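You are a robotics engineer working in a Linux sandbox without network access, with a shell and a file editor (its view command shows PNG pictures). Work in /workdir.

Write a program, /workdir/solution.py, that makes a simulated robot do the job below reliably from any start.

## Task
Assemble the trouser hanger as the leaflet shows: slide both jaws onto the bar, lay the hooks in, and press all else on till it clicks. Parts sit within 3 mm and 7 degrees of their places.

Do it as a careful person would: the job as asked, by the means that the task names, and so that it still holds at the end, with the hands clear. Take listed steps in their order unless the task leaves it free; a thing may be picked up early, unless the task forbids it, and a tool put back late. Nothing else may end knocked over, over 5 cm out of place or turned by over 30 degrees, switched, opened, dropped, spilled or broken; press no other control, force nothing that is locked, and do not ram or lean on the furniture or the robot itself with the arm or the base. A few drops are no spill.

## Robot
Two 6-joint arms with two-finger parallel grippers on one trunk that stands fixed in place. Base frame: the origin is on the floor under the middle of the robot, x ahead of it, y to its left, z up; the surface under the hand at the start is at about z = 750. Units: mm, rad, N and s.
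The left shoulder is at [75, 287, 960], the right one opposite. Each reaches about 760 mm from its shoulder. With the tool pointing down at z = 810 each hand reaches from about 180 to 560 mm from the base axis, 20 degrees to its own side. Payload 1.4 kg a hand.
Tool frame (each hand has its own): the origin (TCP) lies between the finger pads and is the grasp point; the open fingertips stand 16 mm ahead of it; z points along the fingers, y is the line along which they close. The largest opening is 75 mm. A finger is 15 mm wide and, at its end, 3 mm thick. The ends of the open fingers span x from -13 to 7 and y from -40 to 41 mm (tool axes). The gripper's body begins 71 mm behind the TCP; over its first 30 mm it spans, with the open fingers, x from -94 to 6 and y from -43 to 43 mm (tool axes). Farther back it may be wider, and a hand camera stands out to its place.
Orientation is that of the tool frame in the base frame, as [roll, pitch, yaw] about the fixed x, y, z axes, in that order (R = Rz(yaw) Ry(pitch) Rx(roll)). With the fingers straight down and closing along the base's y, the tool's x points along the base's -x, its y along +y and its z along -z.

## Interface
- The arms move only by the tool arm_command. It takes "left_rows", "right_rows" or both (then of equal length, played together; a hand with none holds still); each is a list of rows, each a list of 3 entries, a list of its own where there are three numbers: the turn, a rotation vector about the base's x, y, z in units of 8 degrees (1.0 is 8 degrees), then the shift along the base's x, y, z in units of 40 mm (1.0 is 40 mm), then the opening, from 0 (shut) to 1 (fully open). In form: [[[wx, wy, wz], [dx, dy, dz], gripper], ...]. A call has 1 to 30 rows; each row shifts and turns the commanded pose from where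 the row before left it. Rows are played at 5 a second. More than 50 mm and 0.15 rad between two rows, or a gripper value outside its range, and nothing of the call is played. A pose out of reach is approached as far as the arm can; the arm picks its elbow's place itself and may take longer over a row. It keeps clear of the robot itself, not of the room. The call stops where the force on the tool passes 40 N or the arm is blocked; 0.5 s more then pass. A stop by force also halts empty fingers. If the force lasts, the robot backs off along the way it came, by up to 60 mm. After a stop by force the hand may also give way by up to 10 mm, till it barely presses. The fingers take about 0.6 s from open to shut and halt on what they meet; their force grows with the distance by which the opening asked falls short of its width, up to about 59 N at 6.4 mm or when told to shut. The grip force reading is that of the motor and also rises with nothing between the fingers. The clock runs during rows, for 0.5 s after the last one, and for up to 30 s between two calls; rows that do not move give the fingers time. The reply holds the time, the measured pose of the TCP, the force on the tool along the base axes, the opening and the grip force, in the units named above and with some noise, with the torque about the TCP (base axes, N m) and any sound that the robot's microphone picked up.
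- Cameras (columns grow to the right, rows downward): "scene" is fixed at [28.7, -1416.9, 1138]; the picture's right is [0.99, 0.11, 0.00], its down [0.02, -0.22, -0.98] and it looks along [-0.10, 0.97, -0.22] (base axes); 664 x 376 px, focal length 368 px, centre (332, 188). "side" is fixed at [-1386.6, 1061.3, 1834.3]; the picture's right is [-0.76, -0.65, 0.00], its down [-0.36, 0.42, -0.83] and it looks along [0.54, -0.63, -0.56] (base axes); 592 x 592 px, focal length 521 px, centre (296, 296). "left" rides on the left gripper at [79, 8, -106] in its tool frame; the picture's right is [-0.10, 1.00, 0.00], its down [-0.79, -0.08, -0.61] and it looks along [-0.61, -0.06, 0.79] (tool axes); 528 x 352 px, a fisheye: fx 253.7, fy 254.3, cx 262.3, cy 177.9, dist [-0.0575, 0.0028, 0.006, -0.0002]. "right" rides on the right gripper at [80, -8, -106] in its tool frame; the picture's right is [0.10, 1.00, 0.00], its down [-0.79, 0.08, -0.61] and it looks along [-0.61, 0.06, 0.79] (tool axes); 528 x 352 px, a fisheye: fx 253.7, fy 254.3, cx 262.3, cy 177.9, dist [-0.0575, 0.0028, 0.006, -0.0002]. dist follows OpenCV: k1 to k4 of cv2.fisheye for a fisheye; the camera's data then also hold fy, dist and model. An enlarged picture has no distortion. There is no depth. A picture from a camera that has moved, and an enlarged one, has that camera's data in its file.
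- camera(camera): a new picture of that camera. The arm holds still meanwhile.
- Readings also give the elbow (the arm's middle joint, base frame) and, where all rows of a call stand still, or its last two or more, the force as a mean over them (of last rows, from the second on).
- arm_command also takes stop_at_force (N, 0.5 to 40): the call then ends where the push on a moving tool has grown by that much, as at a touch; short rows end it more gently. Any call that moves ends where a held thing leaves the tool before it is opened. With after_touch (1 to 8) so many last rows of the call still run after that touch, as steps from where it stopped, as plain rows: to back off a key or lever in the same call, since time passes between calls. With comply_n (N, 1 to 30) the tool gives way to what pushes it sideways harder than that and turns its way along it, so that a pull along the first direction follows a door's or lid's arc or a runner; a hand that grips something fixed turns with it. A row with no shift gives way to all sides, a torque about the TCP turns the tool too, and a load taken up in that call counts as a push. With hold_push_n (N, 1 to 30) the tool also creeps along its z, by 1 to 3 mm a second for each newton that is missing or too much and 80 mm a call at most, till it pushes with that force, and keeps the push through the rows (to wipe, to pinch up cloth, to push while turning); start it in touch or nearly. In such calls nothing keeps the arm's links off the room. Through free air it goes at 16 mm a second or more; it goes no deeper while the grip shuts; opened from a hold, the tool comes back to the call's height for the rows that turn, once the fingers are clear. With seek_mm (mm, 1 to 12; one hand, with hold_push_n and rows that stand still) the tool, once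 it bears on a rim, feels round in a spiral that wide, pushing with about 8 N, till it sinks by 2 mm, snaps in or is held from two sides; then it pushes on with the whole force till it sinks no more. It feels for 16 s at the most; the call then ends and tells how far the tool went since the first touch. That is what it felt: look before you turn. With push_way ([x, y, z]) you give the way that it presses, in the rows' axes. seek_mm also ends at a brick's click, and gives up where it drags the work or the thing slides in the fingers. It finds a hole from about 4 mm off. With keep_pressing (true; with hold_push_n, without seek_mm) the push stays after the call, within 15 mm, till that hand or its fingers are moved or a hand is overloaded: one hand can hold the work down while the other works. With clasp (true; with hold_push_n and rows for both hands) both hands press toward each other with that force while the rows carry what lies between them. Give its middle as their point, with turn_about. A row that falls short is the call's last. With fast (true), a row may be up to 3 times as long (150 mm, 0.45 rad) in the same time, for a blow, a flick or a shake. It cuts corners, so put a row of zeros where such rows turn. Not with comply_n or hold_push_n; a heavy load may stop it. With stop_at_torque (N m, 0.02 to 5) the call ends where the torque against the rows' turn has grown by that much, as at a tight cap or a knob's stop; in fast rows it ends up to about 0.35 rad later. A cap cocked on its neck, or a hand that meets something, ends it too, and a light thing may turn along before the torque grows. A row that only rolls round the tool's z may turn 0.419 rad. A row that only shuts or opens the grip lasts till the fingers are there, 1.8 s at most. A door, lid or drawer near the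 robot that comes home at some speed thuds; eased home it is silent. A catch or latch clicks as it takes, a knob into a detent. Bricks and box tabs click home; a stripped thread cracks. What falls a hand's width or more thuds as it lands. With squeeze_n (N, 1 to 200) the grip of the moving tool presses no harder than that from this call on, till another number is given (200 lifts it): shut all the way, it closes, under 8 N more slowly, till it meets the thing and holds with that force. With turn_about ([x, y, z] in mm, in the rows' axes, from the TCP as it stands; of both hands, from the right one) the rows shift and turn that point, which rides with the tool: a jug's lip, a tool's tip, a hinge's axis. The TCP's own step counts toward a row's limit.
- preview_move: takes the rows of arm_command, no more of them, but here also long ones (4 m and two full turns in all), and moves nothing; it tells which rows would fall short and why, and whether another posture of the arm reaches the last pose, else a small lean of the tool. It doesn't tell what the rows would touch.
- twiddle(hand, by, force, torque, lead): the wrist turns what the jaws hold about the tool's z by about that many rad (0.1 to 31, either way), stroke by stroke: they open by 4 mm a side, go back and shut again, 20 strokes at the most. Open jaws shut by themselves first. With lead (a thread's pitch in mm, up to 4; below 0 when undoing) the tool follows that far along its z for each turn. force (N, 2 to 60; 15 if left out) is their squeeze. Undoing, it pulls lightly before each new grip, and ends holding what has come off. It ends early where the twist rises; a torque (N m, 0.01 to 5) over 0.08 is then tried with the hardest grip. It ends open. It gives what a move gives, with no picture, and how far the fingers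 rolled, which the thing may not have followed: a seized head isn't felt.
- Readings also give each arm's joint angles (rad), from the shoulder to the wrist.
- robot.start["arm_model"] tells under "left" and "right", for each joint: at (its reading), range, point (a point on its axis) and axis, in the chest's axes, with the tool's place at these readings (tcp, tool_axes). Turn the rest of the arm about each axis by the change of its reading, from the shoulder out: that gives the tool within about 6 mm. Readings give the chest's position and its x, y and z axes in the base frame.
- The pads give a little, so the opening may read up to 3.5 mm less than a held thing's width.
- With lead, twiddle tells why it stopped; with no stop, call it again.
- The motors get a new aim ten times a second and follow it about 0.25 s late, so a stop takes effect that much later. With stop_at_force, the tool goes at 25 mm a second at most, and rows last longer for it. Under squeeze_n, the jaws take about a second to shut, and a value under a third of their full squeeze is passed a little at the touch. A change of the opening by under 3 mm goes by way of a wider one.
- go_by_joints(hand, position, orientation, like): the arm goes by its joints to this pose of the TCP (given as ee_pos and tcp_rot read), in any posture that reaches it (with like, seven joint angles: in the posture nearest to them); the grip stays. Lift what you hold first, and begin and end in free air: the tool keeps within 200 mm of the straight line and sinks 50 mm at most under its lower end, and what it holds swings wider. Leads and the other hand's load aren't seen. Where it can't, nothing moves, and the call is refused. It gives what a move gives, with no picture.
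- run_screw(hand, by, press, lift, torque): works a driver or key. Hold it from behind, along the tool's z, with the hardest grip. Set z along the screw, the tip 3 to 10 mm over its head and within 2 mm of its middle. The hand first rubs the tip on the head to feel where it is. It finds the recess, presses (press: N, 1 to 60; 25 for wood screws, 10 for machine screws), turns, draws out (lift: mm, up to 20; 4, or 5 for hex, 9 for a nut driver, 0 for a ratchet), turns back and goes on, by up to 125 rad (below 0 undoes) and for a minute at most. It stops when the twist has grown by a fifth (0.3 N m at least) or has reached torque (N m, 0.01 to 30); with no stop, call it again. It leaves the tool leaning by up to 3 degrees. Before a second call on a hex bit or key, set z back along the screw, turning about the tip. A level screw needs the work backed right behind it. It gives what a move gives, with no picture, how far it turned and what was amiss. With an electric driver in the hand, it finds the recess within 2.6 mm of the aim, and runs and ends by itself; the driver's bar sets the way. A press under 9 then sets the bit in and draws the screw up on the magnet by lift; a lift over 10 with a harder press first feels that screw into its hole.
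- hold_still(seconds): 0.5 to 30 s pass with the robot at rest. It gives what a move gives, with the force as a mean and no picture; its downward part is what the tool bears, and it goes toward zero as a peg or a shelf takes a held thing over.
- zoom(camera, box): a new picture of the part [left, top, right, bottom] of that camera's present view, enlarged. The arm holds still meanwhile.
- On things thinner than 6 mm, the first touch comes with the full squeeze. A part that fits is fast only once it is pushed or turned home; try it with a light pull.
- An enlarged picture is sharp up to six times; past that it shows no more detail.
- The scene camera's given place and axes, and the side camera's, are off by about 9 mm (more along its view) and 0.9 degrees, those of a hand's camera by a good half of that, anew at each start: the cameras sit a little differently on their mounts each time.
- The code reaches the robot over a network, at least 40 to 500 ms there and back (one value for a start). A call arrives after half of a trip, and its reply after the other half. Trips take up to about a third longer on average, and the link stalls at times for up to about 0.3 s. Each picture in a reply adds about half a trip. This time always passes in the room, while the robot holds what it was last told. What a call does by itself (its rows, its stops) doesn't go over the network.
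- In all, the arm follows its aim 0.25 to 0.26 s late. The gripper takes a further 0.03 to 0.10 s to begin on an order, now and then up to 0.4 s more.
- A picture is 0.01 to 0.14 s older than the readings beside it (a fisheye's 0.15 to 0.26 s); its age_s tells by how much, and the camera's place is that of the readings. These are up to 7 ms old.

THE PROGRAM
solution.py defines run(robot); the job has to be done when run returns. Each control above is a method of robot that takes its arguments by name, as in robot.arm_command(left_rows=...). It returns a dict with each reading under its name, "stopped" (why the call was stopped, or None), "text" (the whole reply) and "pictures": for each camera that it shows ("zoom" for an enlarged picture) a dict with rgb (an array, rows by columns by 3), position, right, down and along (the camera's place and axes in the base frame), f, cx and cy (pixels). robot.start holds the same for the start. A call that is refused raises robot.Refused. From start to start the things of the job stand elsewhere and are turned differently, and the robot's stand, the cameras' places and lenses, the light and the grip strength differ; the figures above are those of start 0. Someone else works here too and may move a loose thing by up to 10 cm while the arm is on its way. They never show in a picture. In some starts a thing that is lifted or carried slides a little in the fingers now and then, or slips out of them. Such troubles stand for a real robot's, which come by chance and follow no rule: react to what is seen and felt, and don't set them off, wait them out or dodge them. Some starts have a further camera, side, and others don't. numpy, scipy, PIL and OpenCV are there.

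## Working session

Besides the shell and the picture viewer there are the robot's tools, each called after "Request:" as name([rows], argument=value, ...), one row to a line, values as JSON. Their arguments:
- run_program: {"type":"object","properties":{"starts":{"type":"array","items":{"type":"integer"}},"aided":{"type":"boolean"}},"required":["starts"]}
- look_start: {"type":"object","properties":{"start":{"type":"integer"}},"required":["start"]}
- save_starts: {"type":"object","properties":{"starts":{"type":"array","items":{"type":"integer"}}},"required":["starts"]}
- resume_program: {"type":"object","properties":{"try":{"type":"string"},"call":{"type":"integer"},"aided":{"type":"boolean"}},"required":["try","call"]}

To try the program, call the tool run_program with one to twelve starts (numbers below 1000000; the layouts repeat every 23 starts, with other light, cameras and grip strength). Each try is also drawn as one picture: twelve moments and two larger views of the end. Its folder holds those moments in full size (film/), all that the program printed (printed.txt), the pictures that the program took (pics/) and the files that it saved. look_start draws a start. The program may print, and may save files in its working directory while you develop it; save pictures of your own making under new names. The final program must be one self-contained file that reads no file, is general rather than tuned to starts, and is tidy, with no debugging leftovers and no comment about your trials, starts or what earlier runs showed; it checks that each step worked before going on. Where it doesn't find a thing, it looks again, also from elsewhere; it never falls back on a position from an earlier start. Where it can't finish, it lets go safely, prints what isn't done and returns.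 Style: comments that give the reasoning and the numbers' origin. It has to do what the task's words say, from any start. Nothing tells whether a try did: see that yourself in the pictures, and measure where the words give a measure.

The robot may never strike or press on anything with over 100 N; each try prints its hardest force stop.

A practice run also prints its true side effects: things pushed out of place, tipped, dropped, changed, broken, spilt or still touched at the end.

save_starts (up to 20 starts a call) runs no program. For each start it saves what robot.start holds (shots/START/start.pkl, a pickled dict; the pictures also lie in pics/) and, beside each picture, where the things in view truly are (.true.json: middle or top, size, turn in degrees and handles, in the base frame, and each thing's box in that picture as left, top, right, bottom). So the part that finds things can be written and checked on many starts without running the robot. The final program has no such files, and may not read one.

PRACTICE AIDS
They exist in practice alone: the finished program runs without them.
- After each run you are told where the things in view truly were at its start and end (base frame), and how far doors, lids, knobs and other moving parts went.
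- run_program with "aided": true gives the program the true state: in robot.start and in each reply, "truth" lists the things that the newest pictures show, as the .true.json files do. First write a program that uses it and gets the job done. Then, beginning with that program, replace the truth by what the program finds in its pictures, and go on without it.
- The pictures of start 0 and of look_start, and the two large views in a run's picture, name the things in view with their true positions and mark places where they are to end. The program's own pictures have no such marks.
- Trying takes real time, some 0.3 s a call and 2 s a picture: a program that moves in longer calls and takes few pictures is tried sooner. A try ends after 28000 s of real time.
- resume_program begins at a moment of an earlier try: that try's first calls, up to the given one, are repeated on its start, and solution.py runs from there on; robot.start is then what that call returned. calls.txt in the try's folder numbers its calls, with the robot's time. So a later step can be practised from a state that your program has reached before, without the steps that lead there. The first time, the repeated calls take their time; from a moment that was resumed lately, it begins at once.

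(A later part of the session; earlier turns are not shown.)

```bash
cd /workdir && cat src/80_job.py src/25_kinds.py
```

```text
# --------------------------------------------------------------------------------------
# The job
# --------------------------------------------------------------------------------------

class Job(Fitting):
    def __init__(self, robot):
        super().__init__(robot)
        self.steps = leaflet_steps()
        self.seats = [seat for step in self.steps for seat in step]
        self.site = None  # the frame's pose for the work
        self.hemmed_in = []

    def seat_for(self, part):
        """Of two like parts the left one goes to the left seat."""
        seats = sorted((seat for seat in self.seats if seat.kind is part.kind and seat.part is None),
                       key=lambda seat: (self.site @ seat.in_frame)[1, 3])
        parts = sorted((other for other in self.bench.parts if other.kind is part.kind and other.seat is None),
                       key=lambda other: other.centre[1])
        return seats[min(parts.index(part), len(seats) - 1)]

    def reserved(self):
        """The cells of the map that the hanger, and fingers at work on it, will need."""
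        layer = np.zeros(self.bench.CELLS, np.uint8)
        for outline in outlines(FRAME.shape, self.site) + [apply(self.site, footprints(seat)) for seat in self.seats]:
            self.bench.paint(layer, outline, 1, 24)
        return layer > 0

    def obstacles(self, outlines, gap, but=None):
        return in_the_way([part for part in self.bench.parts if movable(part) and part is not but], outlines, gap)

    def ways_to_seat(self, seat):
        """The grips that seat the part about as easily as the best one does."""
        relief = Relief(self.bench, [part for part in self.bench.parts if part is self.frame or part.seat])
        options = relief.options(seat.kind, self.site @ seat.stations[0], seating=True)
        return [option for option in options if option.effort < min(other.effort for other in options) + 1.5]

    def best_way(self, seat):
        for way in self.ways_to_seat(seat):
            return way
        raise Setback(f"no hand gets at the {seat}")

    def onward_grips(self, part):
        if isinstance(part.kind, Fallen):
            return [Option(0, grip, part.T, set()) for arm in self.arms for grip in turning_grips(arm, part.kind)]
        return [leave._replace(blockers=set()) for leave in self.ways_to_seat(self.seat_for(part))]

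    def set_aside(self, part, waiting=()):
        """Moves a part to a free spot from which it can be seated, or first a part that hems it in."""
        relief = Relief(self.bench, [part])
        takes = [take for take in relief.options(part.kind, part.T) if not take.blockers & set(waiting)]
        lifted = stopover(relief, part, takes, self.onward_grips(part), self.reserved())
        way = lifted or way_in(relief, part)
        if way is None or (way[0].blockers | way[1].blockers) & set(waiting):
            self.hemmed_in, self.site = [part], None
            self.bench.lose(part)  # so that it, and the mat around it, get a new look
            raise Setback(f"no way to move the {part}")
        if way[0].blockers | way[1].blockers:
            self.set_aside(next(iter(way[0].blockers | way[1].blockers)), (*waiting, part))
        elif lifted:
            self.pick(part, way[0])
            self.put(way[1])
        else:
            self.draw_in(part, *way)

    def turn_up(self, part):
        """Gives a fallen part a quarter turn, or first moves it to where a hand can do that."""
        relief = Relief(self.bench, [part])
        way = direct_way(relief.options(part.kind, part.T), self.onward_grips(part))
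        leave = way and not way[0].blockers and landing(relief, part, way[0].grip, self.reserved())
        if not leave:
            return self.set_aside(part)
        self.pick(part, way[0])
        self.set_down(leave)
        self.bench.lose(part)  # the search for it shows how it has come to rest

    def move_frame(self):
        frame = self.frame
        obstacles = self.obstacles(hanger_outlines(self.bench, frame, self.site), FINGER_ROOM)
        relief = Relief(self.bench, [part for part in self.bench.parts if part is frame or part.seat])
        covered = any(part.kind is COVER for part in self.bench.riders(frame))
        takes = [take for take in relief.options(FRAME, frame.T) if take.grip.hold.x or not covered]
        way = direct_way(takes, relief.options(FRAME, self.site))
        if way is None:
            self.site = None
            raise Setback("no way to move the frame")
        obstacles += way[0].blockers | way[1].blockers
        if obstacles:
            self.set_aside(obstacles[0])
        else:
            self.pick(frame, way[0])
            self.put(way[1])

    def fill(self, seat):
        """Brings the seat's part into it, or else does what has to be done first."""
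        frame = self.frame
        part = next(part for part in self.bench.loose(seat.kind) if self.seat_for(part) is seat)
        leaves = [leave._replace(blockers=leave.blockers - {part}) for leave in self.ways_to_seat(seat)]
        way = direct_way(Relief(self.bench, [part]).options(part.kind, part.T), leaves)
        if way is None:
            return self.set_aside(part)
        obstacles = self.obstacles([apply(frame.T, footprints(seat))], 14, part) + [*way[0].blockers | way[1].blockers]
        if obstacles:
            return self.set_aside(obstacles[0])
        self.pick(part, way[0])
        (self.slide_on if seat.kind is JAW else self.insert)(seat, way[1])
        self.site = frame.T

    def reexamine(self, seat):
        """Looks afresh at a part that may not sit, and if so takes it off or has it searched for."""
        part = seat.part
        for arm, T in itertools.islice(self.viewpoints(part.centre, 70), 2):
            self.go(arm, T, 75)
            if seat.kind is JAW:
                sits = self.sight_jaw(arm, part, 25) and abs(part.local[0, 3]) < BAR_END + 10
            else:
                sits = self.sits(self.look_at(arm, seat, 12), arm, seat)
            # A jaw may only be hidden from one side; an offset of the others may not show from one side.
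            if sits == (seat.kind is JAW):
                break
        seat.doubtful = False
        if sits or any(later.part for later in self.seats[self.seats.index(seat) + 2:]):
            return
        if seat.kind is not JAW and not np.allclose(part.local, seat.local):
            seat.doubtful = True
            return self.pick(part, self.best_way(seat))
        seat.part = None
        self.bench.lose(part)

    def has_popped(self):
        return sum(seat.has_clicked for seat in self.seats) > sum(arm.clicks - arm.pops for arm in self.arms)

    def press_popped(self):
        """A sound does not tell which part came out again; most likely it is the latest, or one near that."""
        clicked = [seat for seat in self.seats if seat.has_clicked]
        clicked.sort(key=lambda seat, last=clicked[-1]: np.linalg.norm(seat.part.centre - last.part.centre))
        if not any(self.press_on(seat) for seat in clicked[:4]):
            self.arms[0].pops -= 1
            print("a part was heard to come loose, but none near it clicks when pressed")

    def is_done(self, seat, tolerance):
        if seat.part is None or seat.doubtful:
            return False
        if seat.kind is JAW:
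            return abs(self.offset(seat, seat.part)[0]) < tolerance
        return seat.has_clicked or not seat.clicks

    def open_seats(self):
        """Work on a jaw shifts it a little, so the jaws are set exactly only when all else is done."""
        return next(filter(None, ([seat for seat in self.seats if not self.is_done(seat, tolerance)]
                                  for tolerance in (6, 1.4))), [])

    def advance(self, seat):
        """Does one handling that brings the seat nearer to being done."""
        for kind in self.bench.missing():
            if kind in (FRAME, seat.kind) or (kind in self.bench.last_seen and self.searches[kind] < 6):
                return self.look_for(kind)
        frame = self.frame
        if self.frame_astray:
            self.site = None
            return self.find_hanger()
        if self.site is None or all(way.effort > 3.5 for way in self.ways_to_seat(seat)):
            self.site = choose_site(self.bench, frame, self.open_seats(), self.hemmed_in)
        if apart(frame.shape, frame.T, self.site) > 18:
            return self.move_frame()
        self.site = frame.T
        fallen = [part for part in self.bench.parts if isinstance(part.kind, Fallen)]
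        if fallen:
            self.turn_up(fallen[0])
        elif seat.part is None:
            seat.doubtful = False
            self.fill(seat)
        elif seat.doubtful:
            self.reexamine(seat)
        elif seat.kind is JAW:
            self.adjust_jaw(seat, self.best_way(seat).grip)
        else:
            seat.has_clicked = self.press_on(seat) or self.press_on(seat)
            if not seat.has_clicked:
                seat.doubtful = True
                self.pick(seat.part, self.best_way(seat))
                raise Setback(f"the {seat} does not click")

    def inspect(self):
        """A last look at both jaws, the only parts that can still have moved."""
        for seat in self.seats:
            if seat.kind is JAW:
                arm, T = next(self.viewpoints(seat.part.centre, 45))
                self.go(arm, T, 75)
                self.follow_jaw(arm, seat, 12)

    def recover(self):
        """After a setback: a part that is still held goes back onto the mat, and the hands go up."""
        for arm in self.arms:
            part = arm.load
            if part:
                arm.fingers(0)
            if part and arm.width < 3:
                self.drop(arm)
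            elif part:
                self.put(spot_near(Relief(self.bench, [part] + self.bench.riders(part)), part, arm.take) or arm.take)
            if arm.lowest(arm.T) < CARRY - 6:
                self.let_go(arm, 4)

    def drop(self, arm):
        """Takes note that a part has slipped out of the fingers."""
        part, arm.load = arm.load, None
        part.ride_on(None)
        part.T = flat(*part.T[:2, 3], yaw_of(part.T))
        if self.bench.riders(part):
            self.frame_astray = True
        else:
            self.bench.lose(part)

    def assemble(self):
        """Goes on till all is done, or till ten setbacks or forty handlings in a row have brought no progress."""
        fewest, setbacks, handlings = np.inf, 0, 0
        while setbacks < 10 and handlings < 40:
            self.grip_in_use = None
            handlings += 1
            try:
                self.recover()
                if self.has_popped() and not self.frame_astray:
                    self.press_popped()
                elif self.open_seats() or self.frame_astray:
                    self.advance((self.open_seats() or self.seats)[0])
                else:
                    self.inspect()
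                    if not self.open_seats():
                        return
            except Setback as setback:
                print(setback)
                setbacks += 1
                if self.grip_in_use:
                    self.grip_in_use.failures += 1
            if len(self.open_seats()) < fewest:
                fewest, setbacks, handlings = len(self.open_seats()), 0, 0

    def withdraw(self):
        """Leaves the hands empty and clear of the work."""
        for action in (self.recover, self.recover, *(functools.partial(self.park, arm) for arm in self.arms)):
            with reported():
                action()


def run(robot):
    job = Job(robot)
    try:
        job.survey()
        job.assemble()
    finally:
        job.withdraw()
    undone = ", ".join(map(str, job.open_seats()))
    print(f"Not done: {undone}." if undone else "The hanger is assembled.")
# --------------------------------------------------------------------------------------
# The kinds of part, and how each can be gripped
# --------------------------------------------------------------------------------------

# A hold, in the part's axes: the middle of the faces that are pinched, the height of the fingers' lowest
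# point, the direction in which they close (degrees from x), and whether it leaves room to seat the part.
Hold = collections.namedtuple("Hold", "x y z closing width seats askew", defaults=[False, 0])


class Kind:
    """`period` is the turn, in degrees, after which the part looks and fits the same."""

    def __init__(self, name, count, shape, period, holds):
        self.name, self.count, self.shape, self.period, self.holds = name, count, shape, period, holds
        self.upright = self

    def __str__(self):
        return self.name


class Fallen(Kind):
    """A kind of part that has fallen over by a quarter turn about its x (0) or y (1) axis.
    Its hold closes along that axis, so that the hand can turn it back."""

    def __init__(self, kind, axis, how):
        turn = pose(rot(np.eye(3)[axis] * np.pi / 2))
        size = np.abs(apply(turn, kind.shape.high - kind.shape.low))
        fall = shift(z=size[2] / 2) @ turn @ shift(*-kind.shape.middle)
        shape = Shape(kind.shape.colour, outlines(kind.shape, fall), fillet=kind.shape.fillet)
        hold = Hold(0, 0, max(size[2] / 2 - 4, 3), 90 * axis, round(size[axis]))
        super().__init__(f"{kind.upright} {how}", 0, shape, 360 if kind.upright is kind else 180, [hold])
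        self.upright, self.axis = kind.upright, np.eye(3)[axis]


def fallen_kinds(kind, axis):
    on_end = Fallen(kind, axis, "on end")
    return [on_end, Fallen(on_end, axis, "on its back"), Fallen(kind, 1 - axis, "on its side")]


def ring_holds(y, radius, band_degrees):
    across = [Hold(0, y, 3, closing, 2 * radius + 8, closing == 0) for closing in (0, -18, -36)]
    return across + [Hold(*arc(y, radius, degrees, degrees, 1)[0], 3, degrees, 8) for degrees in band_degrees]


FRAME = Kind("frame", 1, frame_shape(), 360, [Hold(0, 27, 3, 0, 28)] + [Hold(x, 0, 3, 90, 16) for x in (-68, 68)])
SMALL_HOOK = Kind("small hook", 1, small_hook_shape(), 360, ring_holds(-46, 14, ()) + [Hold(0, -10, 3, 0, 14)])
LARGE_HOOK = Kind("large hook", 1, large_hook_shape(), 360,
                  ring_holds(88, 24, range(30, 180, 30)) + [Hold(0, 37, 3, 0, 7)])
BUTTON = Kind("button", 1, button_shape(), 15, [Hold(0, 0, 3.5, 0, 22, True)])
COVER = Kind("neck cover", 1, cover_shape(), 180, [Hold(0, 0, 4.5, 0, 35, True), Hold(0, 0, 4.5, 90, 27)])
JAW = Kind("jaw", 2, jaw_shape(), 360, [Hold(0, 0, 11.5, 0, 36, True), Hold(0, 0, 5, 90, 20)])
PAD = Kind("pad", 2, pad_shape(), 180, [Hold(0, 0, 3.3, 0, 22, True), Hold(0, 0, 2.5, 90, 14, False)])
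STOP = Kind("end stop", 2, stop_shape(), 180, [Hold(0, 0, 5, 90, 20, True), Hold(0, 0, 5, 0, 16)])
LEVER = Kind("lever", 2, lever_shape(), 360,
             [Hold(0, -25, 2, 0, 25, True), Hold(0, 13, 2, 0, 34), Hold(0, -50, 2, 0, 34)])
SPRING = Kind("spring", 2, spring_shape(), 180, [Hold(0, 0, 12, 0, 29, True), Hold(0, 0, 10, 90, 12)])
KINDS = [FRAME, SMALL_HOOK, LARGE_HOOK, BUTTON, COVER, JAW, PAD, STOP, LEVER, SPRING]
FALLEN = fallen_kinds(SPRING, 0) + fallen_kinds(STOP, 1) + fallen_kinds(COVER, 0)  # the others are too flat to tip
```

```bash
cd /workdir && cat src/50_bench.py src/55_leaflet.py src/60_plan.py
```

```text
# --------------------------------------------------------------------------------------
# What is known of the bench
# --------------------------------------------------------------------------------------

class Part(Body):
    def __init__(self, kind, T, propped=False):
        super().__init__(kind.shape, T)
        self.kind = kind
        self.seat = None  # its place in the hanger, once it is there
        self.stay = object()  # stands for its present stay at one spot; renewed whenever it may have moved
        self.sighting = None
        self.propped = propped  # it leans on another part

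    def __str__(self):
        return self.kind.name

    def touched(self):
        self.stay, self.sighting = object(), None


def in_the_way(parts, convex_outlines, gap):
    """The parts that, seen from above, come nearer than `gap` to one of the outlines."""
    hulls = [ConvexHull(outline[:, :2]).equations for outline in convex_outlines]
    return [part for part in parts if any(
        (apply(part.T, part.shape.points[::4])[:, :2] @ h[:, :2].T + h[:, 2]).max(axis=1).min() < gap for h in hulls)]


def overlap(a, b):
    return np.linalg.norm(a.centre - b.centre) < a.shape.radius + b.shape.radius and any(
        in_the_way([one], outlines(other.shape, other.T), -1.5) for one, other in ((a, b), (b, a)))


def levelled(T, eye, middle):
    """Pose T, slid along the line of sight till it lies on the bench: a picture tells distance least well."""
    centre = apply(T, middle)
    x, y, _ = eye + (centre - eye) * (TABLE + middle[2] - eye[2]) / (centre[2] - eye[2])
    return flat(x, y, yaw_of(T)) @ shift(*-middle[:2])


Sighting = collections.namedtuple("Sighting", "arm q shape stay relative share", defaults=[0.9])


def calibrate(arms, sightings):
    """Finds the arms' errors such that each part lies on the bench, and at one spot for all who saw it."""
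    size = len(Arm.SPREAD)
    marks, records = {}, []
    for s in sightings:
        long = s.shape.radius > 100  # both ends of the frame count, as it also shows its direction well
        for k, point in enumerate([(0, 0, 8)] + [(x, 0, 6) for x in (-140, 140)] if long else [s.shape.middle]):
            records.append((s, point, marks.setdefault((s.stay, k), len(marks))))
    spots = np.full((len(marks), 2), np.nan)
    for softness in (12, 4, 3):
        H = np.diag(np.r_[np.tile(1 / Arm.SPREAD ** 2, len(arms)), np.full(spots.size, 1e-6)])
        gradient = np.r_[np.concatenate([-arm.errors / Arm.SPREAD ** 2 for arm in arms]), np.zeros(spots.size)]
        for _, group in itertools.groupby(records, lambda record: id(record[0].q)):
            group = list(group)
            arm, q = group[0][0][:2]
            camera, leverage = arm.camera(q), arm.leverage(q)
            tool, points, axes = arm.kin.chain(arm.true_joints(q))
            for s, point, mark in group:
                seen = apply(camera @ s.relative, point)
                if np.isnan(spots[mark, 0]):
                    spots[mark] = seen[:2]
                joints = np.cross(axes, seen - points).T
                J = np.hstack([joints, joints * leverage, np.eye(3), -skew(seen - arm.kin.shoulder), tool[:3, :3],
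                               -skew(seen - apply(tool, TIP)) @ tool[:3, :3], -np.eye(3)[:, :2]])
                # Distance follows from the apparent size, whose edges are good to about 0.1 mm.
                ray, distance = unit(seen - camera[:3, 3]), np.linalg.norm(seen - camera[:3, 3])
                noise_along = distance * (0.004 + 0.12 / s.shape.radius)
                W = np.linalg.inv((0.5 + 0.002 * distance) ** 2 * np.eye(3) + noise_along ** 2 * np.outer(ray, ray))
                miss = np.r_[spots[mark], TABLE + point[2]] - seen
                W /= 1 + miss @ W @ miss / softness ** 2 if arm.errors.any() else 1
                index = np.r_[arms.index(arm) * size + np.arange(size), len(arms) * size + 2 * mark + np.arange(2)]
                H[np.ix_(index, index)] += J.T @ W @ J
                gradient[index] += J.T @ W @ miss
        change = np.linalg.solve(H, gradient)
        for k, arm in enumerate(arms):
            arm.errors = arm.errors + change[k * size:(k + 1) * size]
        spots += change[len(arms) * size:].reshape(-1, 2)


def find_fingertips(arm):
    """Where the camera sits, from where it sees the fingertips: (share of edges found, its pose in the tool)."""
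    view = arm.zoom(arm.tip, 48)
    view.T = arm.stated_mount
    tips = Body(fingertips_shape(arm.width), np.eye(4))
    roots = Body(Shape("black", finger_pieces(arm.width - 3, [(3, -20, 8, 8)] + FINGER[2:]), spacing=20), np.eye(4))
    roots.ride_on(tips)
    results = []
    for farther in (0, -4, 4, -8, 8, -12, 12):
        tips.T = pose(p=farther * unit(TIP - view.eye))
        for reach in (18, 4):
            tips.T = best_of(search(view, tips, [roots], reach))[1]
        share = fit(view, tips, [roots], [9, 9, 9, 0.3, 0.3, 0.5], TIP, (2, 2, 1.2, 0.7, 0.5, 0.4)).share
        results.append((share, inv(tips.T) @ view.T))
    return best_of(results)


class Bench:
    """The parts that were found, and a map of where bare mat has been seen."""

    CELL, CORNER, CELLS = 2.0, np.array([0.0, -750.0]), (500, 750)

    def __init__(self, arms):
        self.arms, self.parts, self.sightings, self.last_seen = arms, [], [], {}
        self.mat = np.zeros(self.CELLS, np.uint8)

    def cells(self, points):
        index = np.clip((points[:, :2] - self.CORNER) // self.CELL, 0, np.array(self.CELLS) - 1).astype(int)
        return index[:, 0], index[:, 1]

    def paint(self, layer, points, value, margin):
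        hull = cv2.convexHull(np.stack(self.cells(points)[::-1], axis=1).astype(np.int32))
        cv2.fillConvexPoly(layer, hull, value)
        cv2.polylines(layer, [hull], True, value, max(1, round(2 * margin / self.CELL)))

    def loose(self, kind):
        return [part for part in self.parts if part.kind is kind and part.carrier is None]

    def riders(self, base):
        return [rider for part in self.parts if part.carrier is base for rider in (part, *self.riders(part))]

    def missing(self):
        return [kind for kind in KINDS if sum(part.kind.upright is kind for part in self.parts) < kind.count]

    def note_mat(self, view, hand):
        """Glare, parts and fingers can only hide the mat, so one picture that shows it is enough."""
        shown = cv2.erode(((likeness(view.image, "mat") > 0.5) & ~view.silhouette([hand], 3)).astype(np.uint8), None)
        index = np.argwhere(self.mat == 0)
        points = np.c_[(index + 0.5) * self.CELL + self.CORNER, np.full(len(index), TABLE)]
        steep = np.linalg.norm(points - view.eye, axis=1) < 1.8 * (view.eye[2] - TABLE)
        index, pixels = index[steep], view.project(points[steep])
        inside = view.inside(pixels)
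        self.mat[tuple(index[inside].T)] = shown[tuple(pixels[inside].astype(int).T[::-1])]

    def note(self, arm, part, relative, share):
        """Takes in a sighting of a part that lies on the bench; it also serves to calibrate the arm."""
        part.sighting = Sighting(arm, arm.q, part.shape, part.stay, relative, share)
        self.sightings.append(part.sighting)
        calibrate(self.arms, self.sightings)
        for known in self.parts:
            if known.sighting is not None:
                camera = known.sighting.arm.camera(known.sighting.q)
                known.T = levelled(camera @ known.sighting.relative, camera[:3, 3], known.shape.middle)

    def scan(self, arm, again=False):
        """Examines the patches in the hand's view; those of known parts only if asked to look `again`."""
        wide = arm.picture()
        if not again:
            self.forget_absent(wide, arm.body())
        known = [arm.body()] + ([] if again else self.parts)
        patches = [(colour, wide.project(patch)) for colour, patch in blobs(wide, known)]
        below = wide.project(wide.eye - UP)
        # The nearest come first: what they tell of the arm's errors helps with the others.
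        for colour, pixels in sorted(patches, key=lambda p: np.linalg.norm(p[1].mean(axis=0) - below)):
            wide.T = arm.camera(arm.q)
            patch = wide.on_plane(pixels, TABLE + 8)
            centre, radius = enclosing_ball(patch)
            area = cv2.contourArea(patch[:, :2].astype(np.float32))
            part_sized = 80 < area < 9000 and radius < (190 if area > 2500 else 70)
            if not part_sized or np.linalg.norm(centre - wide.eye) > min(1.8 * (wide.eye[2] - TABLE), 430):
                continue
            if not (again or self.missing() or np.linalg.norm((centre - arm.tip)[:2]) < radius + 50):
                continue
            view = arm.zoom(centre, radius + 15)
            fallen = [] if again else [kind for kind in FALLEN if kind.upright in self.missing()]
            found = recognise(view, colour, patch, KINDS + fallen, [arm.body()])
            if found:
                share, kind, T = found
                part = self.identify(Part(kind, levelled(T, view.eye, kind.shape.middle)), arm, again)
                if part is not None:
                    self.note(arm, part, inv(view.T) @ T, share)
        wide.T = arm.camera(arm.q)
        if not again:
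            self.note_mat(wide, arm.body())
        return wide

    def comb(self, arm, kind, place):
        """Searches round a place by edges alone, for a part that forms no patch of its own because it touches
        something or stands in front of it."""
        postures, others = [kind] + [k for k in FALLEN if k.upright is kind], [arm.body()] + self.parts
        on_mat = cv2.dilate(self.mat, np.ones((15, 15), np.uint8))
        view = arm.zoom(place, 125)
        view.image[view.silhouette(others, 3)] = np.median(view.image[likeness(view.image, "mat") > 0.5], axis=0)
        guesses, found = [], []
        for posture, x, y in itertools.product(postures, range(-80, 81, 40), range(-80, 81, 40)):
            shape = posture.shape
            start = Body(shape, flat(place[0] + x, place[1] + y, 0) @ shift(*-shape.middle[:2]))
            score, T = best_of(search(view, start, [], 24, range(0, posture.period, 15), None, 6 / shape.radius ** 0.6))
            guesses.append((score * on_mat[self.cells(apply(T, [shape.middle]))][0], apply(T, shape.middle)))
        spots = [place]
        for _, spot in sorted(guesses, key=lambda guess: -guess[0]):
            if len(spots) < 5 and all(np.linalg.norm(spot - other) > 12 for other in spots):
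                spots.append(spot)
        for spot in spots:
            view = arm.zoom(spot, kind.shape.radius + 20)
            for posture in postures:
                found += [(share, Part(posture, levelled(body.T, view.eye, body.shape.middle)))
                          for share, body in find(view, posture, spot, 14, others) if body.T[2, 3] < TABLE + 8]
                start = Body(posture.shape, shift(z=5) @ flat(*spot[:2], 0) @ shift(*-posture.shape.middle[:2]))
                share, body = find_propped(view, [start], others, 14, range(0, posture.period, 15))
                if in_the_way(self.parts, outlines(body.shape, body.T), 1):
                    found.append((share - 0.12, Part(posture, body.T, propped=True)))  # a freer fit finds more edges
        twins = [part for part in self.parts if part.kind.upright is kind]
        found = [(share, part) for share, part in found
                 if share > 0.72 and all(np.linalg.norm(part.centre - twin.centre) > 15 for twin in twins)]
        note('comb', [(round(s, 2), str(p), p.propped, p.centre.round()) for s, p in sorted(found, key=lambda f: -f[0])[:4]])
        if found:
            self.add(best_of(found)[1])

    def lose(self, part):
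        self.parts.remove(part)
        self.last_seen[part.kind.upright] = part.centre

    def forget_absent(self, view, hand):
        """Drops the loose parts in whose places the picture shows bare mat."""
        mat = likeness(view.image, "mat")
        for part in [p for p in self.parts if p.carrier is None and p.kind is not FRAME]:
            if np.linalg.norm(part.centre - view.eye) < 350 and share_in_sight(view, part, [hand]) > 0.9 \
                    and (mat[view.silhouette([part], 1)] > 0.5).mean() > (0.97 if part.kind.upright is SPRING else 0.8):
                self.lose(part)

    def identify(self, new, arm, surveying):
        """The known part that the new one is, give or take the arms' errors, or else the new one itself."""
        distance = {part: np.linalg.norm(part.centre - new.centre) for part in self.loose(new.kind)}
        for part in sorted(distance, key=distance.get):
            in_this_picture = part.sighting is not None and part.sighting.q is arm.q
            turn = wrap(np.degrees(yaw_of(part.T) - yaw_of(new.T)), new.kind.period)
            if distance[part] < (10 if in_this_picture else 45) and abs(turn) < 10:
                return part
        if not surveying:
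            if any(part.carrier is not arm and part.shape.radius > new.shape.radius and overlap(part, new)
                   for part in self.parts):
                return None
            if new.kind.upright not in self.missing():  # one too many: the nearest must have been moved here
                moved = min(distance, key=distance.get, default=None)
                if moved is None or distance[moved] > 130:
                    return None
                moved.touched()
                return moved
        return self.add(new)

    def add(self, part):
        self.parts.append(part)
        if part.kind.upright not in self.missing():
            self.last_seen.pop(part.kind.upright, None)
        return part

    def weed(self):
        """A part that is half hidden may be taken for another.  Keeps what was seen most often and best."""
        support = collections.Counter()
        for sighting in self.sightings:
            support[sighting.stay] += sighting.share ** 4 * sighting.shape.radius ** 0.5
        candidates, self.parts = sorted(self.parts, key=lambda part: -support[part.stay]), []
        for part in candidates:
            if part.kind in self.missing() and not any(overlap(part, other) for other in self.parts):
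                self.parts.append(part)
        self.sightings = [s for s in self.sightings if any(s.stay is part.stay for part in self.parts)]
# --------------------------------------------------------------------------------------
# The hanger as the leaflet shows it
# --------------------------------------------------------------------------------------

class Seat:
    """A part's place, at `position` in the frame's axes, or in those of the jaw in the seat `on`.

    `key` is the point of the part that has to meet its mate, and `entries` are the heights above the seat
    at which it meets a rim on its way down.  Under `down` it is past them all, and only the click is missing.
    """

    def __init__(self, kind, position, entries=(), down=3.5, key=(0, 0, 0), on=None, clicks=True):
        self.kind, self.local, self.on, self.clicks = kind, shift(*position), on, clicks
< truncated lines 272-298 >
..., -52, 3.15), (1.9,), on=jaw) for jaw in jaws]
        + [Seat(STOP, (side * STOP_PLACE, 0, 0), (8.5, 4.7), 1.6) for side in (-1, 1)],
        [Seat(LEVER, (0, 0, 11.3), (8.2,), key=(0, 0, 4), on=jaw) for jaw in jaws],
        [Seat(SPRING, (0, -24, 0), (18.9, 2.5), on=jaw) for jaw in jaws],
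    ]
# --------------------------------------------------------------------------------------
# Planning: which hand takes a part how, and where it is put down if it has to be gripped anew
# --------------------------------------------------------------------------------------

LEANS = (-20, -10, 0, 10, 20, 28, 35, 40)  # degrees; leaning adds reach
FAR_LEANS = (35, 40, 44, 47, 50)  # beyond 50 the hand's camera would touch the bench
# Turning a fallen part up takes the hand from one of these leans to the other; the part's weight does the last
# 7 degrees.  Any further back, the fingers' slanting edges would lie on the bench.
TURNING_LEANS = (-38, 45)
SEATING_LEANS = (-10, 0, 10, 20)  # steep enough to press with, and to look down on the joint
SPARE_OPENING = 13.0  # how much wider than the part the fingers open
FINGER_ROOM = 20.0  # the gap between two things that lets an open finger in with ease


class Grip:
    """A way to hold a kind of part.  `tool` is the tool's pose in the part's axes."""

    def __init__(self, arm, hold, side, lean, far):
        self.arm, self.hold, self.lean, self.far = arm, hold, lean, far
        self.failures = 0
        heading, slope = np.radians(hold.closing + side), math.sin(np.radians(lean))
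        # Leaning raises one corner of the 12 mm fingertip and moves the middle of what still overlaps the part.
        ahead = np.array([math.cos(heading), math.sin(heading), 0]) * (0 if far else 8 * slope - 1)
        self.tool = hand_pose(np.array([hold.x, hold.y, hold.z + 5 * abs(slope)]) + ahead, heading, np.radians(lean))

    def effort(self, poses):
        """How awkward it is on a part at each of the poses."""
        return (self.arm.strain(poses @ self.tool, 0.3 if self.far else 0.58) + ((self.lean + 3) / 20) ** 2
                + (self.hold.askew / 20) ** 2 + (0 if self.hold.seats else 0.7) + 0.6 * self.failures ** 2)


class Option(collections.namedtuple("Option", "effort grip T blockers")):
    """A grip on a part that has pose T, and the other parts that would have to be moved first."""

    @property
    def cost(self):
        return self.effort + 8 * len(self.blockers)


def askew(hold, degrees):
    """A hold with the fingers turned against the faces; they overlap the part by up to 20 mm."""
    turn = np.radians(abs(degrees))
    width = min((hold.width + 20 * math.sin(turn)) / math.cos(turn), 75 - SPARE_OPENING)
    return hold._replace(closing=hold.closing + degrees, width=round(width), askew=abs(degrees))


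@functools.lru_cache(maxsize=None)
def grips_of(arm, kind, far):
    """At the end of its reach the hand can hardly turn, so there it has to take a part askew."""
    holds = [askew(hold, degrees) for hold in kind.holds for degrees in range(-45, 46, 9)] if far else kind.holds
    sides = (90, -90) if kind.period == 360 else (90,)
    grips = [Grip(arm, *choice, far) for choice in itertools.product(holds, sides, FAR_LEANS if far else LEANS)]
    grips += turning_grips(arm, kind) if isinstance(kind, Fallen) and not far else []
    return [grip for grip in grips if apply(grip.tool, arm.camera_box.corners)[:, 2].min() > 7]


def turned_up(kind):
    return pose(rot(-np.radians(np.ptp(TURNING_LEANS)) * kind.axis)) @ shift(*-kind.shape.middle)


@functools.lru_cache(maxsize=None)
def turning_grips(arm, kind):
    """Those after whose turn the fingers still point downwards."""
    grips = [Grip(arm, *choice, False) for choice in itertools.product(kind.holds, (90, -90), TURNING_LEANS)]
    return [grip for grip in grips if (turned_up(kind) @ grip.tool)[2, 2] < 0]


def equal_poses(kind, T):
    return T @ turns_about_z(kind.period)


@functools.lru_cache(maxsize=None)
def turns_about_z(step):
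    return np.array([pose(rot(np.radians(turn) * UP)) for turn in range(0, 360, step)])


def efforts(grips, poses):
    return np.stack([grip.effort(poses) for grip in grips], axis=-1)


@functools.lru_cache(maxsize=None)
def hand_points(arm, width):
    """Points all over the underside of a hand whose fingers move between `width` and wider."""
    fingers = [Shape("black", finger_pieces(w, FINGER[:3]), spacing=4).points for w in (width, width + SPARE_OPENING)]
    return np.vstack(fingers + [Shape("black", [PALM], spacing=10).points, arm.camera_box.points])


def movable(part):
    return part is not None and part.seat is None and part.kind is not FRAME


class Relief:
    """How high things stand on the bench, cell by cell, and which part it is."""

    MARGIN = 2.5  # around every part, for the errors of a move

    def __init__(self, bench, without=()):
        self.bench = bench
        self.parts = [part for part in bench.parts if part not in without]
        for part in bench.parts:  # what a part covers or shades is mat too
            bench.paint(bench.mat, apply(part.T, part.shape.corners), 1, 4 + part.shape.high[2] / 2)
        self.mat = mat = cv2.morphologyEx(bench.mat, cv2.MORPH_CLOSE, np.ones((5, 5), np.uint8))
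        # What is not mat and lies behind mat is some other thing.  Its height is unknown, so it is taken to
        # rise from its rim as steeply as a propped-up leaflet does.
        other = ((mat == 0) & (np.cumsum(mat, axis=0) > 5)).astype(np.uint8)
        self.height = other * (10 + 1.7 * bench.CELL * cv2.distanceTransform(other, cv2.DIST_L2, 3))
        self.owner = np.full(mat.shape, -1, np.int32)
        pieces = [(apply(part.T, piece), k) for k, part in enumerate(self.parts) for piece in part.shape.pieces]
        for points, k in sorted(pieces, key=lambda piece: piece[0][:, 2].max()):
            bench.paint(self.height, points, float(points[:, 2].max() - TABLE), self.MARGIN)
            bench.paint(self.owner, points, k, self.MARGIN)

    def room(self):
        free = ((self.mat > 0) & (self.height == 0)).astype(np.uint8)
        return self.bench.CELL * cv2.distanceTransform(free, cv2.DIST_L2, 3)

    def room_around(self, points):
        return self.room[self.bench.cells(points)].min()

    def free_spots(self, reserved):
        spots = np.array([(x, y, TABLE) for x in range(250, 600, 25) for y in range(-400, 426, 25)])
        return spots[(self.room[self.bench.cells(spots)] > 28) & ~reserved[self.bench.cells(spots)]]

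    def blockers(self, points):
        """The parts that the points would touch; None among them stands for something else."""
        cells = self.bench.cells(points)
        height = self.height[cells]
        return {self.parts[k] if k >= 0 else None
                for k in set(self.owner[cells][(height > 0) & (points[:, 2] - TABLE < height + 2.9)])}

    def option(self, effort, grip, T):
        """None if the hand would touch something that may not be moved."""
        points = apply(T @ grip.tool, hand_points(grip.arm, grip.hold.width))
        blockers = self.blockers(points) if points[:, 2].min() > TABLE - 1.5 else {None}
        return Option(effort, grip, T, blockers) if all(map(movable, blockers)) else None

    def options(self, kind, T, seating=False, far=False):
        """The ways to grip a part that has pose T, the cheapest first."""
        poses = equal_poses(kind, T)
        grips = [grip for arm in self.bench.arms for grip in grips_of(arm, kind, far)
                 if not seating or (grip.hold.seats and grip.lean in SEATING_LEANS)]
        table = efforts(grips, poses)
        options = [self.option(table[i, k], grips[k], poses[i])
                   for k in range(len(grips)) for i in np.argsort(table[:, k])[:12] if table[i, k] < np.inf]
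        return sorted(filter(None, options), key=lambda option: option.cost)


def direct_way(takes, leaves):
    """The cheapest two options that share a grip, or None."""
    pairs = [(take, leave) for take in takes for leave in leaves if take.grip is leave.grip]
    return min(pairs, key=lambda pair: pair[0].cost + 2 * pair[1].cost, default=None)


def stopover(relief, part, takes, leaves, reserved):
    """The first move of the cheapest way from one of the options `takes` to one of `leaves`, with the part
    put down on free mat and gripped anew once or twice: the options for taking it up and putting it down."""
    kind, step = part.kind, 15 if part.kind.period < 30 else 30
    spots = relief.free_spots(reserved)
    poses = np.array([shift(*spot) for spot in spots])[:, None] @ turns_about_z(step) @ shift(*-part.shape.middle[:2])
    poses = poses.reshape(len(spots), 360 // kind.period, -1, 4, 4).swapaxes(1, 2).reshape(-1, 360 // kind.period, 4, 4)
    outline = part.shape.points[::len(part.shape.points) // 80]
    free_room = np.where(reserved, 0, relief.room)
    room = np.array([free_room[relief.bench.cells(apply(T, outline))].min() for T in poses[:, 0]])
    poses, room = poses[room > 16], room[room > 16]
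    if not (takes and leaves and len(poses)):
        return None
    detour = sum(np.linalg.norm(poses[:, 0, :3, 3] - T[:3, 3], axis=1) for T in (part.T, leaves[0].T))
    stay = 2 + detour / 300 + 30 / np.minimum(room, 40)
    grips = [grip for arm in relief.bench.arms for grip in grips_of(arm, kind, False)
             if abs(grip.lean) <= 20 or any(option.grip is grip for option in takes + leaves)]
    table = efforts(grips, poses)
    effort, turn = table.min(axis=1), table.argmin(axis=1)
    first, last = ([min((o.cost for o in options if o.grip is grip), default=np.inf) for grip in grips]
                   for options in (takes, leaves))
    for _ in range(300):  # collisions are few, so only the best way is tested for them, till one has none
        finish = effort + 2 * np.array(last)
        after_one = stay + finish.min(axis=1)
        onward = effort + (effort + after_one[:, None]).min(axis=0)
        total = first + effort + np.minimum(after_one, stay + onward.min(axis=1))[:, None]
        spot, k = np.unravel_index(np.argmin(total), total.shape)
        if total[spot, k] == np.inf:
            break
        regrip = np.argmin(np.minimum(finish[spot], onward[spot]))
        put, again = (relief.option(effort[spot, g], grips[g], poses[spot, turn[spot, g]]) for g in (k, regrip))
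        if put and again and not put.blockers | again.blockers:
            return next(take for take in takes if take.grip is grips[k]), put
        stay[spot] = np.inf
    return None


def landing(relief, part, grip, reserved):
    """The option for putting a fallen part down, turned up by that grip, or None."""
    rest = turned_up(part.kind)
    lowest = min(apply(rest, part.shape.corners)[:, 2].min(), apply(rest @ grip.tool, TIP)[2] - 4.5)
    poses = np.vstack([shift(*spot - lowest * UP) @ turns_about_z(30) @ rest for spot in relief.free_spots(reserved)])
    costs = (grip.effort(poses) + np.linalg.norm(poses[:, :3, 3] - part.centre, axis=1) / 300
             + 40 / relief.room[relief.bench.cells(poses[:, :3, 3])])
    options = (relief.option(costs[k], grip, poses[k]) for k in np.argsort(costs) if costs[k] < np.inf)
    return next((option for option in options if option and not option.blockers), None)


def way_in(relief, part):
    """How to draw a far part 60 mm nearer over the mat: the options at both ends, or None."""
    ways = []
    for take in relief.options(part.kind, part.T, far=True)[:8]:
        inward = unit((take.grip.arm.kin.shoulder - part.centre) * [1, 1, 0])
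        for turn in (0, 0.4, -0.4, 0.8, -0.8):
            poses = [shift(*rot(turn * UP) @ inward * way) @ take.T for way in (0, 20, 40, 60)]
            legs = [relief.option(0, take.grip, T) for T in poses]
            swept = in_the_way(relief.parts, [np.vstack([apply(T, part.shape.corners) for T in poses])], 9)
            effort = take.grip.effort(poses[-1]) + abs(turn)
            if all(legs) and all(map(movable, swept)) and effort < np.inf:
                ways.append((take, Option(effort, take.grip, poses[-1], set(swept).union(*(o.blockers for o in legs)))))
    return min(ways, key=lambda way: way[0].cost + way[1].cost, default=None)


def spot_near(relief, part, option):
    """The free spot nearest to an option's at which its grip can put the part down, or None."""
    for x, y in sorted(itertools.product(range(-180, 181, 15), repeat=2), key=np.linalg.norm):
        T = shift(x, y) @ option.T
        if relief.room_around(apply(T, part.shape.points)) > 4 and option.grip.effort(T) < np.inf:
            spot = relief.option(0, option.grip, T)
            if spot and not spot.blockers:
                return spot
    return None


def footprints(seat):
    """Outlines, in the frame's axes, of the room that a seat takes, with a jaw's way onto the bar."""
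    return np.vstack([apply(T, seat.kind.shape.corners) for T in seat.stations])


def site_cost(relief, T, seats, limit=np.inf):
    """How awkward the seats are for the arms if the frame has pose T; infinite if that is no place for it."""
    outline = np.vstack([FRAME.shape.corners] + [footprints(seat) for seat in seats])
    cost = 0.0 if relief.room_around(apply(T, outline)) > 12 else np.inf
    for seat in seats:
        for station in seat.stations:
            if cost < limit:
                options = relief.options(seat.kind, T @ station, seating=True)
                cost += 2 * options[0].cost if options else np.inf
    return cost


def hanger_outlines(bench, frame, T):
    """The outlines of the frame and all that is on it, if the frame has pose T."""
    return [outline for part in (frame, *bench.riders(frame))
            for outline in outlines(part.shape, T @ inv(frame.T) @ part.T)]


def choose_site(bench, frame, seats, keep_off):
    """Where to assemble: the frame's present pose unless another one is so much better as to be worth a move.
    The parts `keep_off` cannot be gripped while the hanger lies near them."""
    relief = Relief(bench, without=bench.parts)
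    takes = relief.options(FRAME, frame.T)

    def crowding(T):
        hanger = hanger_outlines(bench, frame, T)
        return (1.5 * len(in_the_way(filter(movable, bench.parts), hanger, FINGER_ROOM))
                + 50 * len(in_the_way(keep_off, hanger, 13)))

    best = (site_cost(relief, frame.T, seats) + crowding(frame.T), frame.T)
    for x, y, yaw in itertools.product(range(350, 471, 30), (0, -35, 35, -70, 70), (-90, 90, -100, 100, -80, 80)):
        T = flat(x, y, np.radians(yaw))
        cost = 2 + site_cost(relief, T, seats, best[0] - 2)
        way = cost < best[0] and direct_way(takes, relief.options(FRAME, T))
        if way:
            best = min(best, (cost + (way[0].cost + way[1].cost) / 4 + crowding(T), T), key=lambda pair: pair[0])
    if best[0] == np.inf:
        raise Setback("no place to assemble the hanger")
    return best[1]
```

```bash
cd /workdir && cat src/70_handling.py
```

```text
# --------------------------------------------------------------------------------------
# Handling: looking round, taking a part up and putting it down
# --------------------------------------------------------------------------------------

# Fingertips' place, heading and lean (degrees) of the left hand; the right one mirrors them.  Together the
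# views show all of the bench that the arms can reach, most of it twice, and the postures are varied enough
# to calibrate the arms.
SURVEY = [((330, 70, 920), -20, 0), ((260, 200, 900), 10, 0), ((340, 250, 900), 40, 0), ((400, 170, 850), 65, 5),
          ((490, 250, 880), 30, 5), ((560, 250, 920), 30, 25), ((450, 310, 880), -40, 0)]
PARKED = ((230, 460, 900), 45, 0)


def mirrored(arm, tip, heading, lean):
    return hand_pose(np.array(tip) * [1, arm.sign, 1], arm.sign * np.radians(heading), np.radians(lean))


def nearest_equal(kind, T, like):
    return min(equal_poses(kind, T), key=lambda equal: np.linalg.norm((equal - like)[:3, :3]))


def apart(shape, A, B):
    """How far a point of the shape moves, at most, from pose A to pose B."""
    return np.linalg.norm(apply(A, shape.corners) - apply(B, shape.corners), axis=1).max()


class Handling:
    def __init__(self, robot):
        self.arms = [Arm(robot, side) for side in ("left", "right")]
        self.bench = Bench(self.arms)
        self.grip_in_use = None
        self.searches = collections.Counter()

    def park(self, arm):
        T = mirrored(arm, *PARKED)
        if np.linalg.norm(arm.T[:3, 3] - T[:3, 3]) > 40:
            arm.travel(T)

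    def go(self, arm, T, opening=None):
        """Only one arm is over the work at a time."""
        self.park(self.arms[arm is self.arms[0]])
        arm.travel(T, opening)

    def approach(self, arm, T, opening=None):
        """Goes over a place and makes sure that nothing has been moved there meanwhile."""
        self.go(arm, T, opening)
        before = {part: part.centre for part in self.bench.parts}
        self.bench.scan(arm)
        for part in self.bench.parts:
            if np.linalg.norm(part.centre - before.get(part, np.inf)) > 8 \
                    and np.linalg.norm(part.centre - arm.tip) < part.shape.radius + 90:
                self.grip_in_use = None  # no fault of the grip
                raise Setback(f"the {part} has been moved")

    def survey(self):
        views = []
        for arm in self.arms:
            best = 0.0
            for station in SURVEY:
                with reported():  # a picture from wherever the hand got to serves as well
                    self.go(arm, mirrored(arm, *station), 75 if best < 0.88 else 0)
                if best < 0.88:
                    share, mount = find_fingertips(arm)
                    if share > max(best, 0.5):
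                        best = share
                        arm.set_mount(mount)
                views.append((arm, arm.q, arm.body().shape, self.bench.scan(arm, again=True)))
        self.bench.weed()
        for arm, q, hand, view in views:
            view.T = arm.camera(q)
            self.bench.note_mat(view, Body(hand, arm.tool(q)))

    def viewpoints(self, point, height=130):
        """Arms and poses from which to look at a place from several sides."""
        for arm in sorted(self.arms, key=lambda arm: np.linalg.norm(point - arm.kin.shoulder)):
            x, y, _ = point - arm.kin.shoulder
            for turn in (0, 0.9, -0.9):
                heading = math.atan2(y, x) + turn
                for lean in (0, 0.2, 0.4, 0.6):
                    back = 1.3 * height * math.tan(lean) * np.array([math.cos(heading), math.sin(heading)])
                    T = hand_pose(np.r_[point[:2] - back, TABLE + height], heading, lean)
                    if arm.strain(T) < np.inf:
                        yield arm, T
                        break

    def look_for(self, kind):
        """Looks where the part was last seen, then everywhere, and from other places than before."""
        self.searches[kind] += 1
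        places = [(self.bench.last_seen[kind], 4)] if kind in self.bench.last_seen else []
        aside = 35 * (self.searches[kind] % 3 - 1)
        places += [(np.array([x, y + aside, TABLE]), 1) for y in (420, 140, -140, -420) for x in (330, 520, 680)]
        for place, count in places:
            for arm, T in itertools.islice(self.viewpoints(place), count):
                self.go(arm, T, 75)
                self.bench.scan(arm)
                if kind in self.bench.missing() and (count > 1 or kind not in self.bench.last_seen):
                    self.bench.comb(arm, kind, place)
                if kind not in self.bench.missing():
                    return
        raise Setback(f"the {kind} is not to be found")

    def locate(self, arm, part, reach=10):
        """Takes a close look at a part that lies on the bench."""
        view = arm.zoom(part.centre, part.shape.radius + reach)
        body = Body(part.shape, part.T)
        others = [arm.body()] + [other for other in self.bench.parts if other is not part]
        turns = np.arange(-2, 3) * min(3, 100 / part.shape.radius)
        body.T = best_of(search(view, body, others, reach, turns))[1]
        share = fit(view, body, others, [6, 6, 6, 1.5, 1.5, 5]).share
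        if share < 0.55 and part in self.bench.parts:
            self.bench.lose(part)
        if part not in self.bench.parts:
            raise Setback(f"the {part} is no longer where it was")
        if part.propped:
            part.T = body.T
        else:
            self.bench.note(arm, part, inv(view.T) @ body.T, share)

    def straddle(self, part, option):
        """Brings the open fingers down on both sides of a part."""
        grip = self.grip_in_use = option.grip
        arm = grip.arm

        def goal():
            return nearest_equal(part.kind, part.T, option.T) @ grip.tool

        self.approach(arm, goal(), grip.hold.width + SPARE_OPENING)
        self.locate(arm, part)
        arm.glide(shift(z=min(part.shape.high[2], 15) + 4 - grip.hold.z) @ goal())
        self.locate(arm, part, 5)
        part.touched()
        arm.trim(goal(), TIP, *((2.5, 1.5, 3) if grip.far else (0.8, 0.7, 1.5)))
        miss = arm.tip - apply(goal(), TIP)
        if np.linalg.norm(miss[:2]) > (6 if grip.far else 3) or abs(miss[2]) > 2.2:
            raise Setback(f"the fingers did not get round the {part}")

    def draw_in(self, part, take, leave):
        """A part that is held askew sits badly, so it is held gently and kept just over the mat."""
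        arm = take.grip.arm
        self.straddle(part, take)
        step = leave.T[:3, 3] - take.T[:3, 3]
        part.T = shift(*step) @ part.T
        self.bench.lose(part)  # it may turn, and has to be found anew
        try:
            arm.fingers(0, squeeze_n=10)
            end = shift(*step) @ arm.T
            arm.glide(shift(z=3) @ end, step=5)
            while arm.T[2, 3] > end[2, 3] + 0.5 and arm.tap(2):
                pass
        finally:
            arm.fingers(take.grip.hold.width + SPARE_OPENING, squeeze_n=200)
        arm.rise()

    def pick(self, part, option):
        arm, hold = option.grip.arm, option.grip.hold
        self.straddle(part, option)
        arm.fingers(0)
        if abs(arm.width - hold.width) > 5:
            if not part.seat and part.kind is not FRAME:
                self.bench.lose(part)
            raise Setback(f"the fingers missed the {part}")
        if part.seat:
            part.seat.part = None
        arm.load, arm.take, part.seat, part.propped = part, option, None, False
        part.T = nearest_equal(part.kind, part.T, option.T)
        part.ride_on(arm)
        part.local = shift(y=-apply(part.local, hold[:3])[1]) @ part.local  # closing has centred it
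        arm.rise()
        self.check_load(arm, arm.zoom(part.centre, part.shape.radius + 8), 3)

    def check_load(self, arm, view, reach=2):
        """Finds how the part sits in the fingers.  Its height is known best from where it was taken up."""
        part, others = arm.load, [arm.body()] + self.bench.parts
        before = part.T

        def refit(T, slack):
            part.T = T
            reaches = (reach, 1.5, 0.8, 0.4, 0.4)
            return fit(view, part, others, slack, apply(inv(part.local), TIP), reaches).share, part.T

        share, T = refit(before, [1.5, 1.5, 0.4, 2, 2, 3])
        if share < 0.7:  # it may have slid
            part.T = before
            slid_share, slid = refit(best_of(search(view, part, others, 7, (-4, 0, 4)))[1], [3, 3, 2, 5, 5, 4])
            share, T = best_of([(share, T), (slid_share - 0.12, slid)])
        part.T = T
        if share < 0.5 or abs(arm.width - arm.take.grip.hold.width) > 5:
            part.T = before
            raise Setback(f"the {part} has slipped")

    def let_go(self, arm, spare=SPARE_OPENING):
        part, arm.load = arm.load, None
        if part:
            part.ride_on(None)
        arm.fingers(arm.width + spare)
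        arm.rise()

    def put(self, option):
        part = option.grip.arm.load
        self.set_down(option)
        self.locate(option.grip.arm, part)

    def set_down(self, option):
        arm = option.grip.arm
        part = arm.load
        tool = nearest_equal(part.kind, option.T, option.T @ option.grip.tool @ part.local) @ inv(part.local)
        self.approach(arm, tool)
        arm.glide(shift(z=2) @ tool)
        while arm.lowest(arm.T) > -4 and arm.tap(2):
            pass
        if arm.lowest(arm.T) > 5 and not arm.aim_is_sure:
            raise Setback(f"the {arm.side} arm cannot get down there")
        self.let_go(arm)
```

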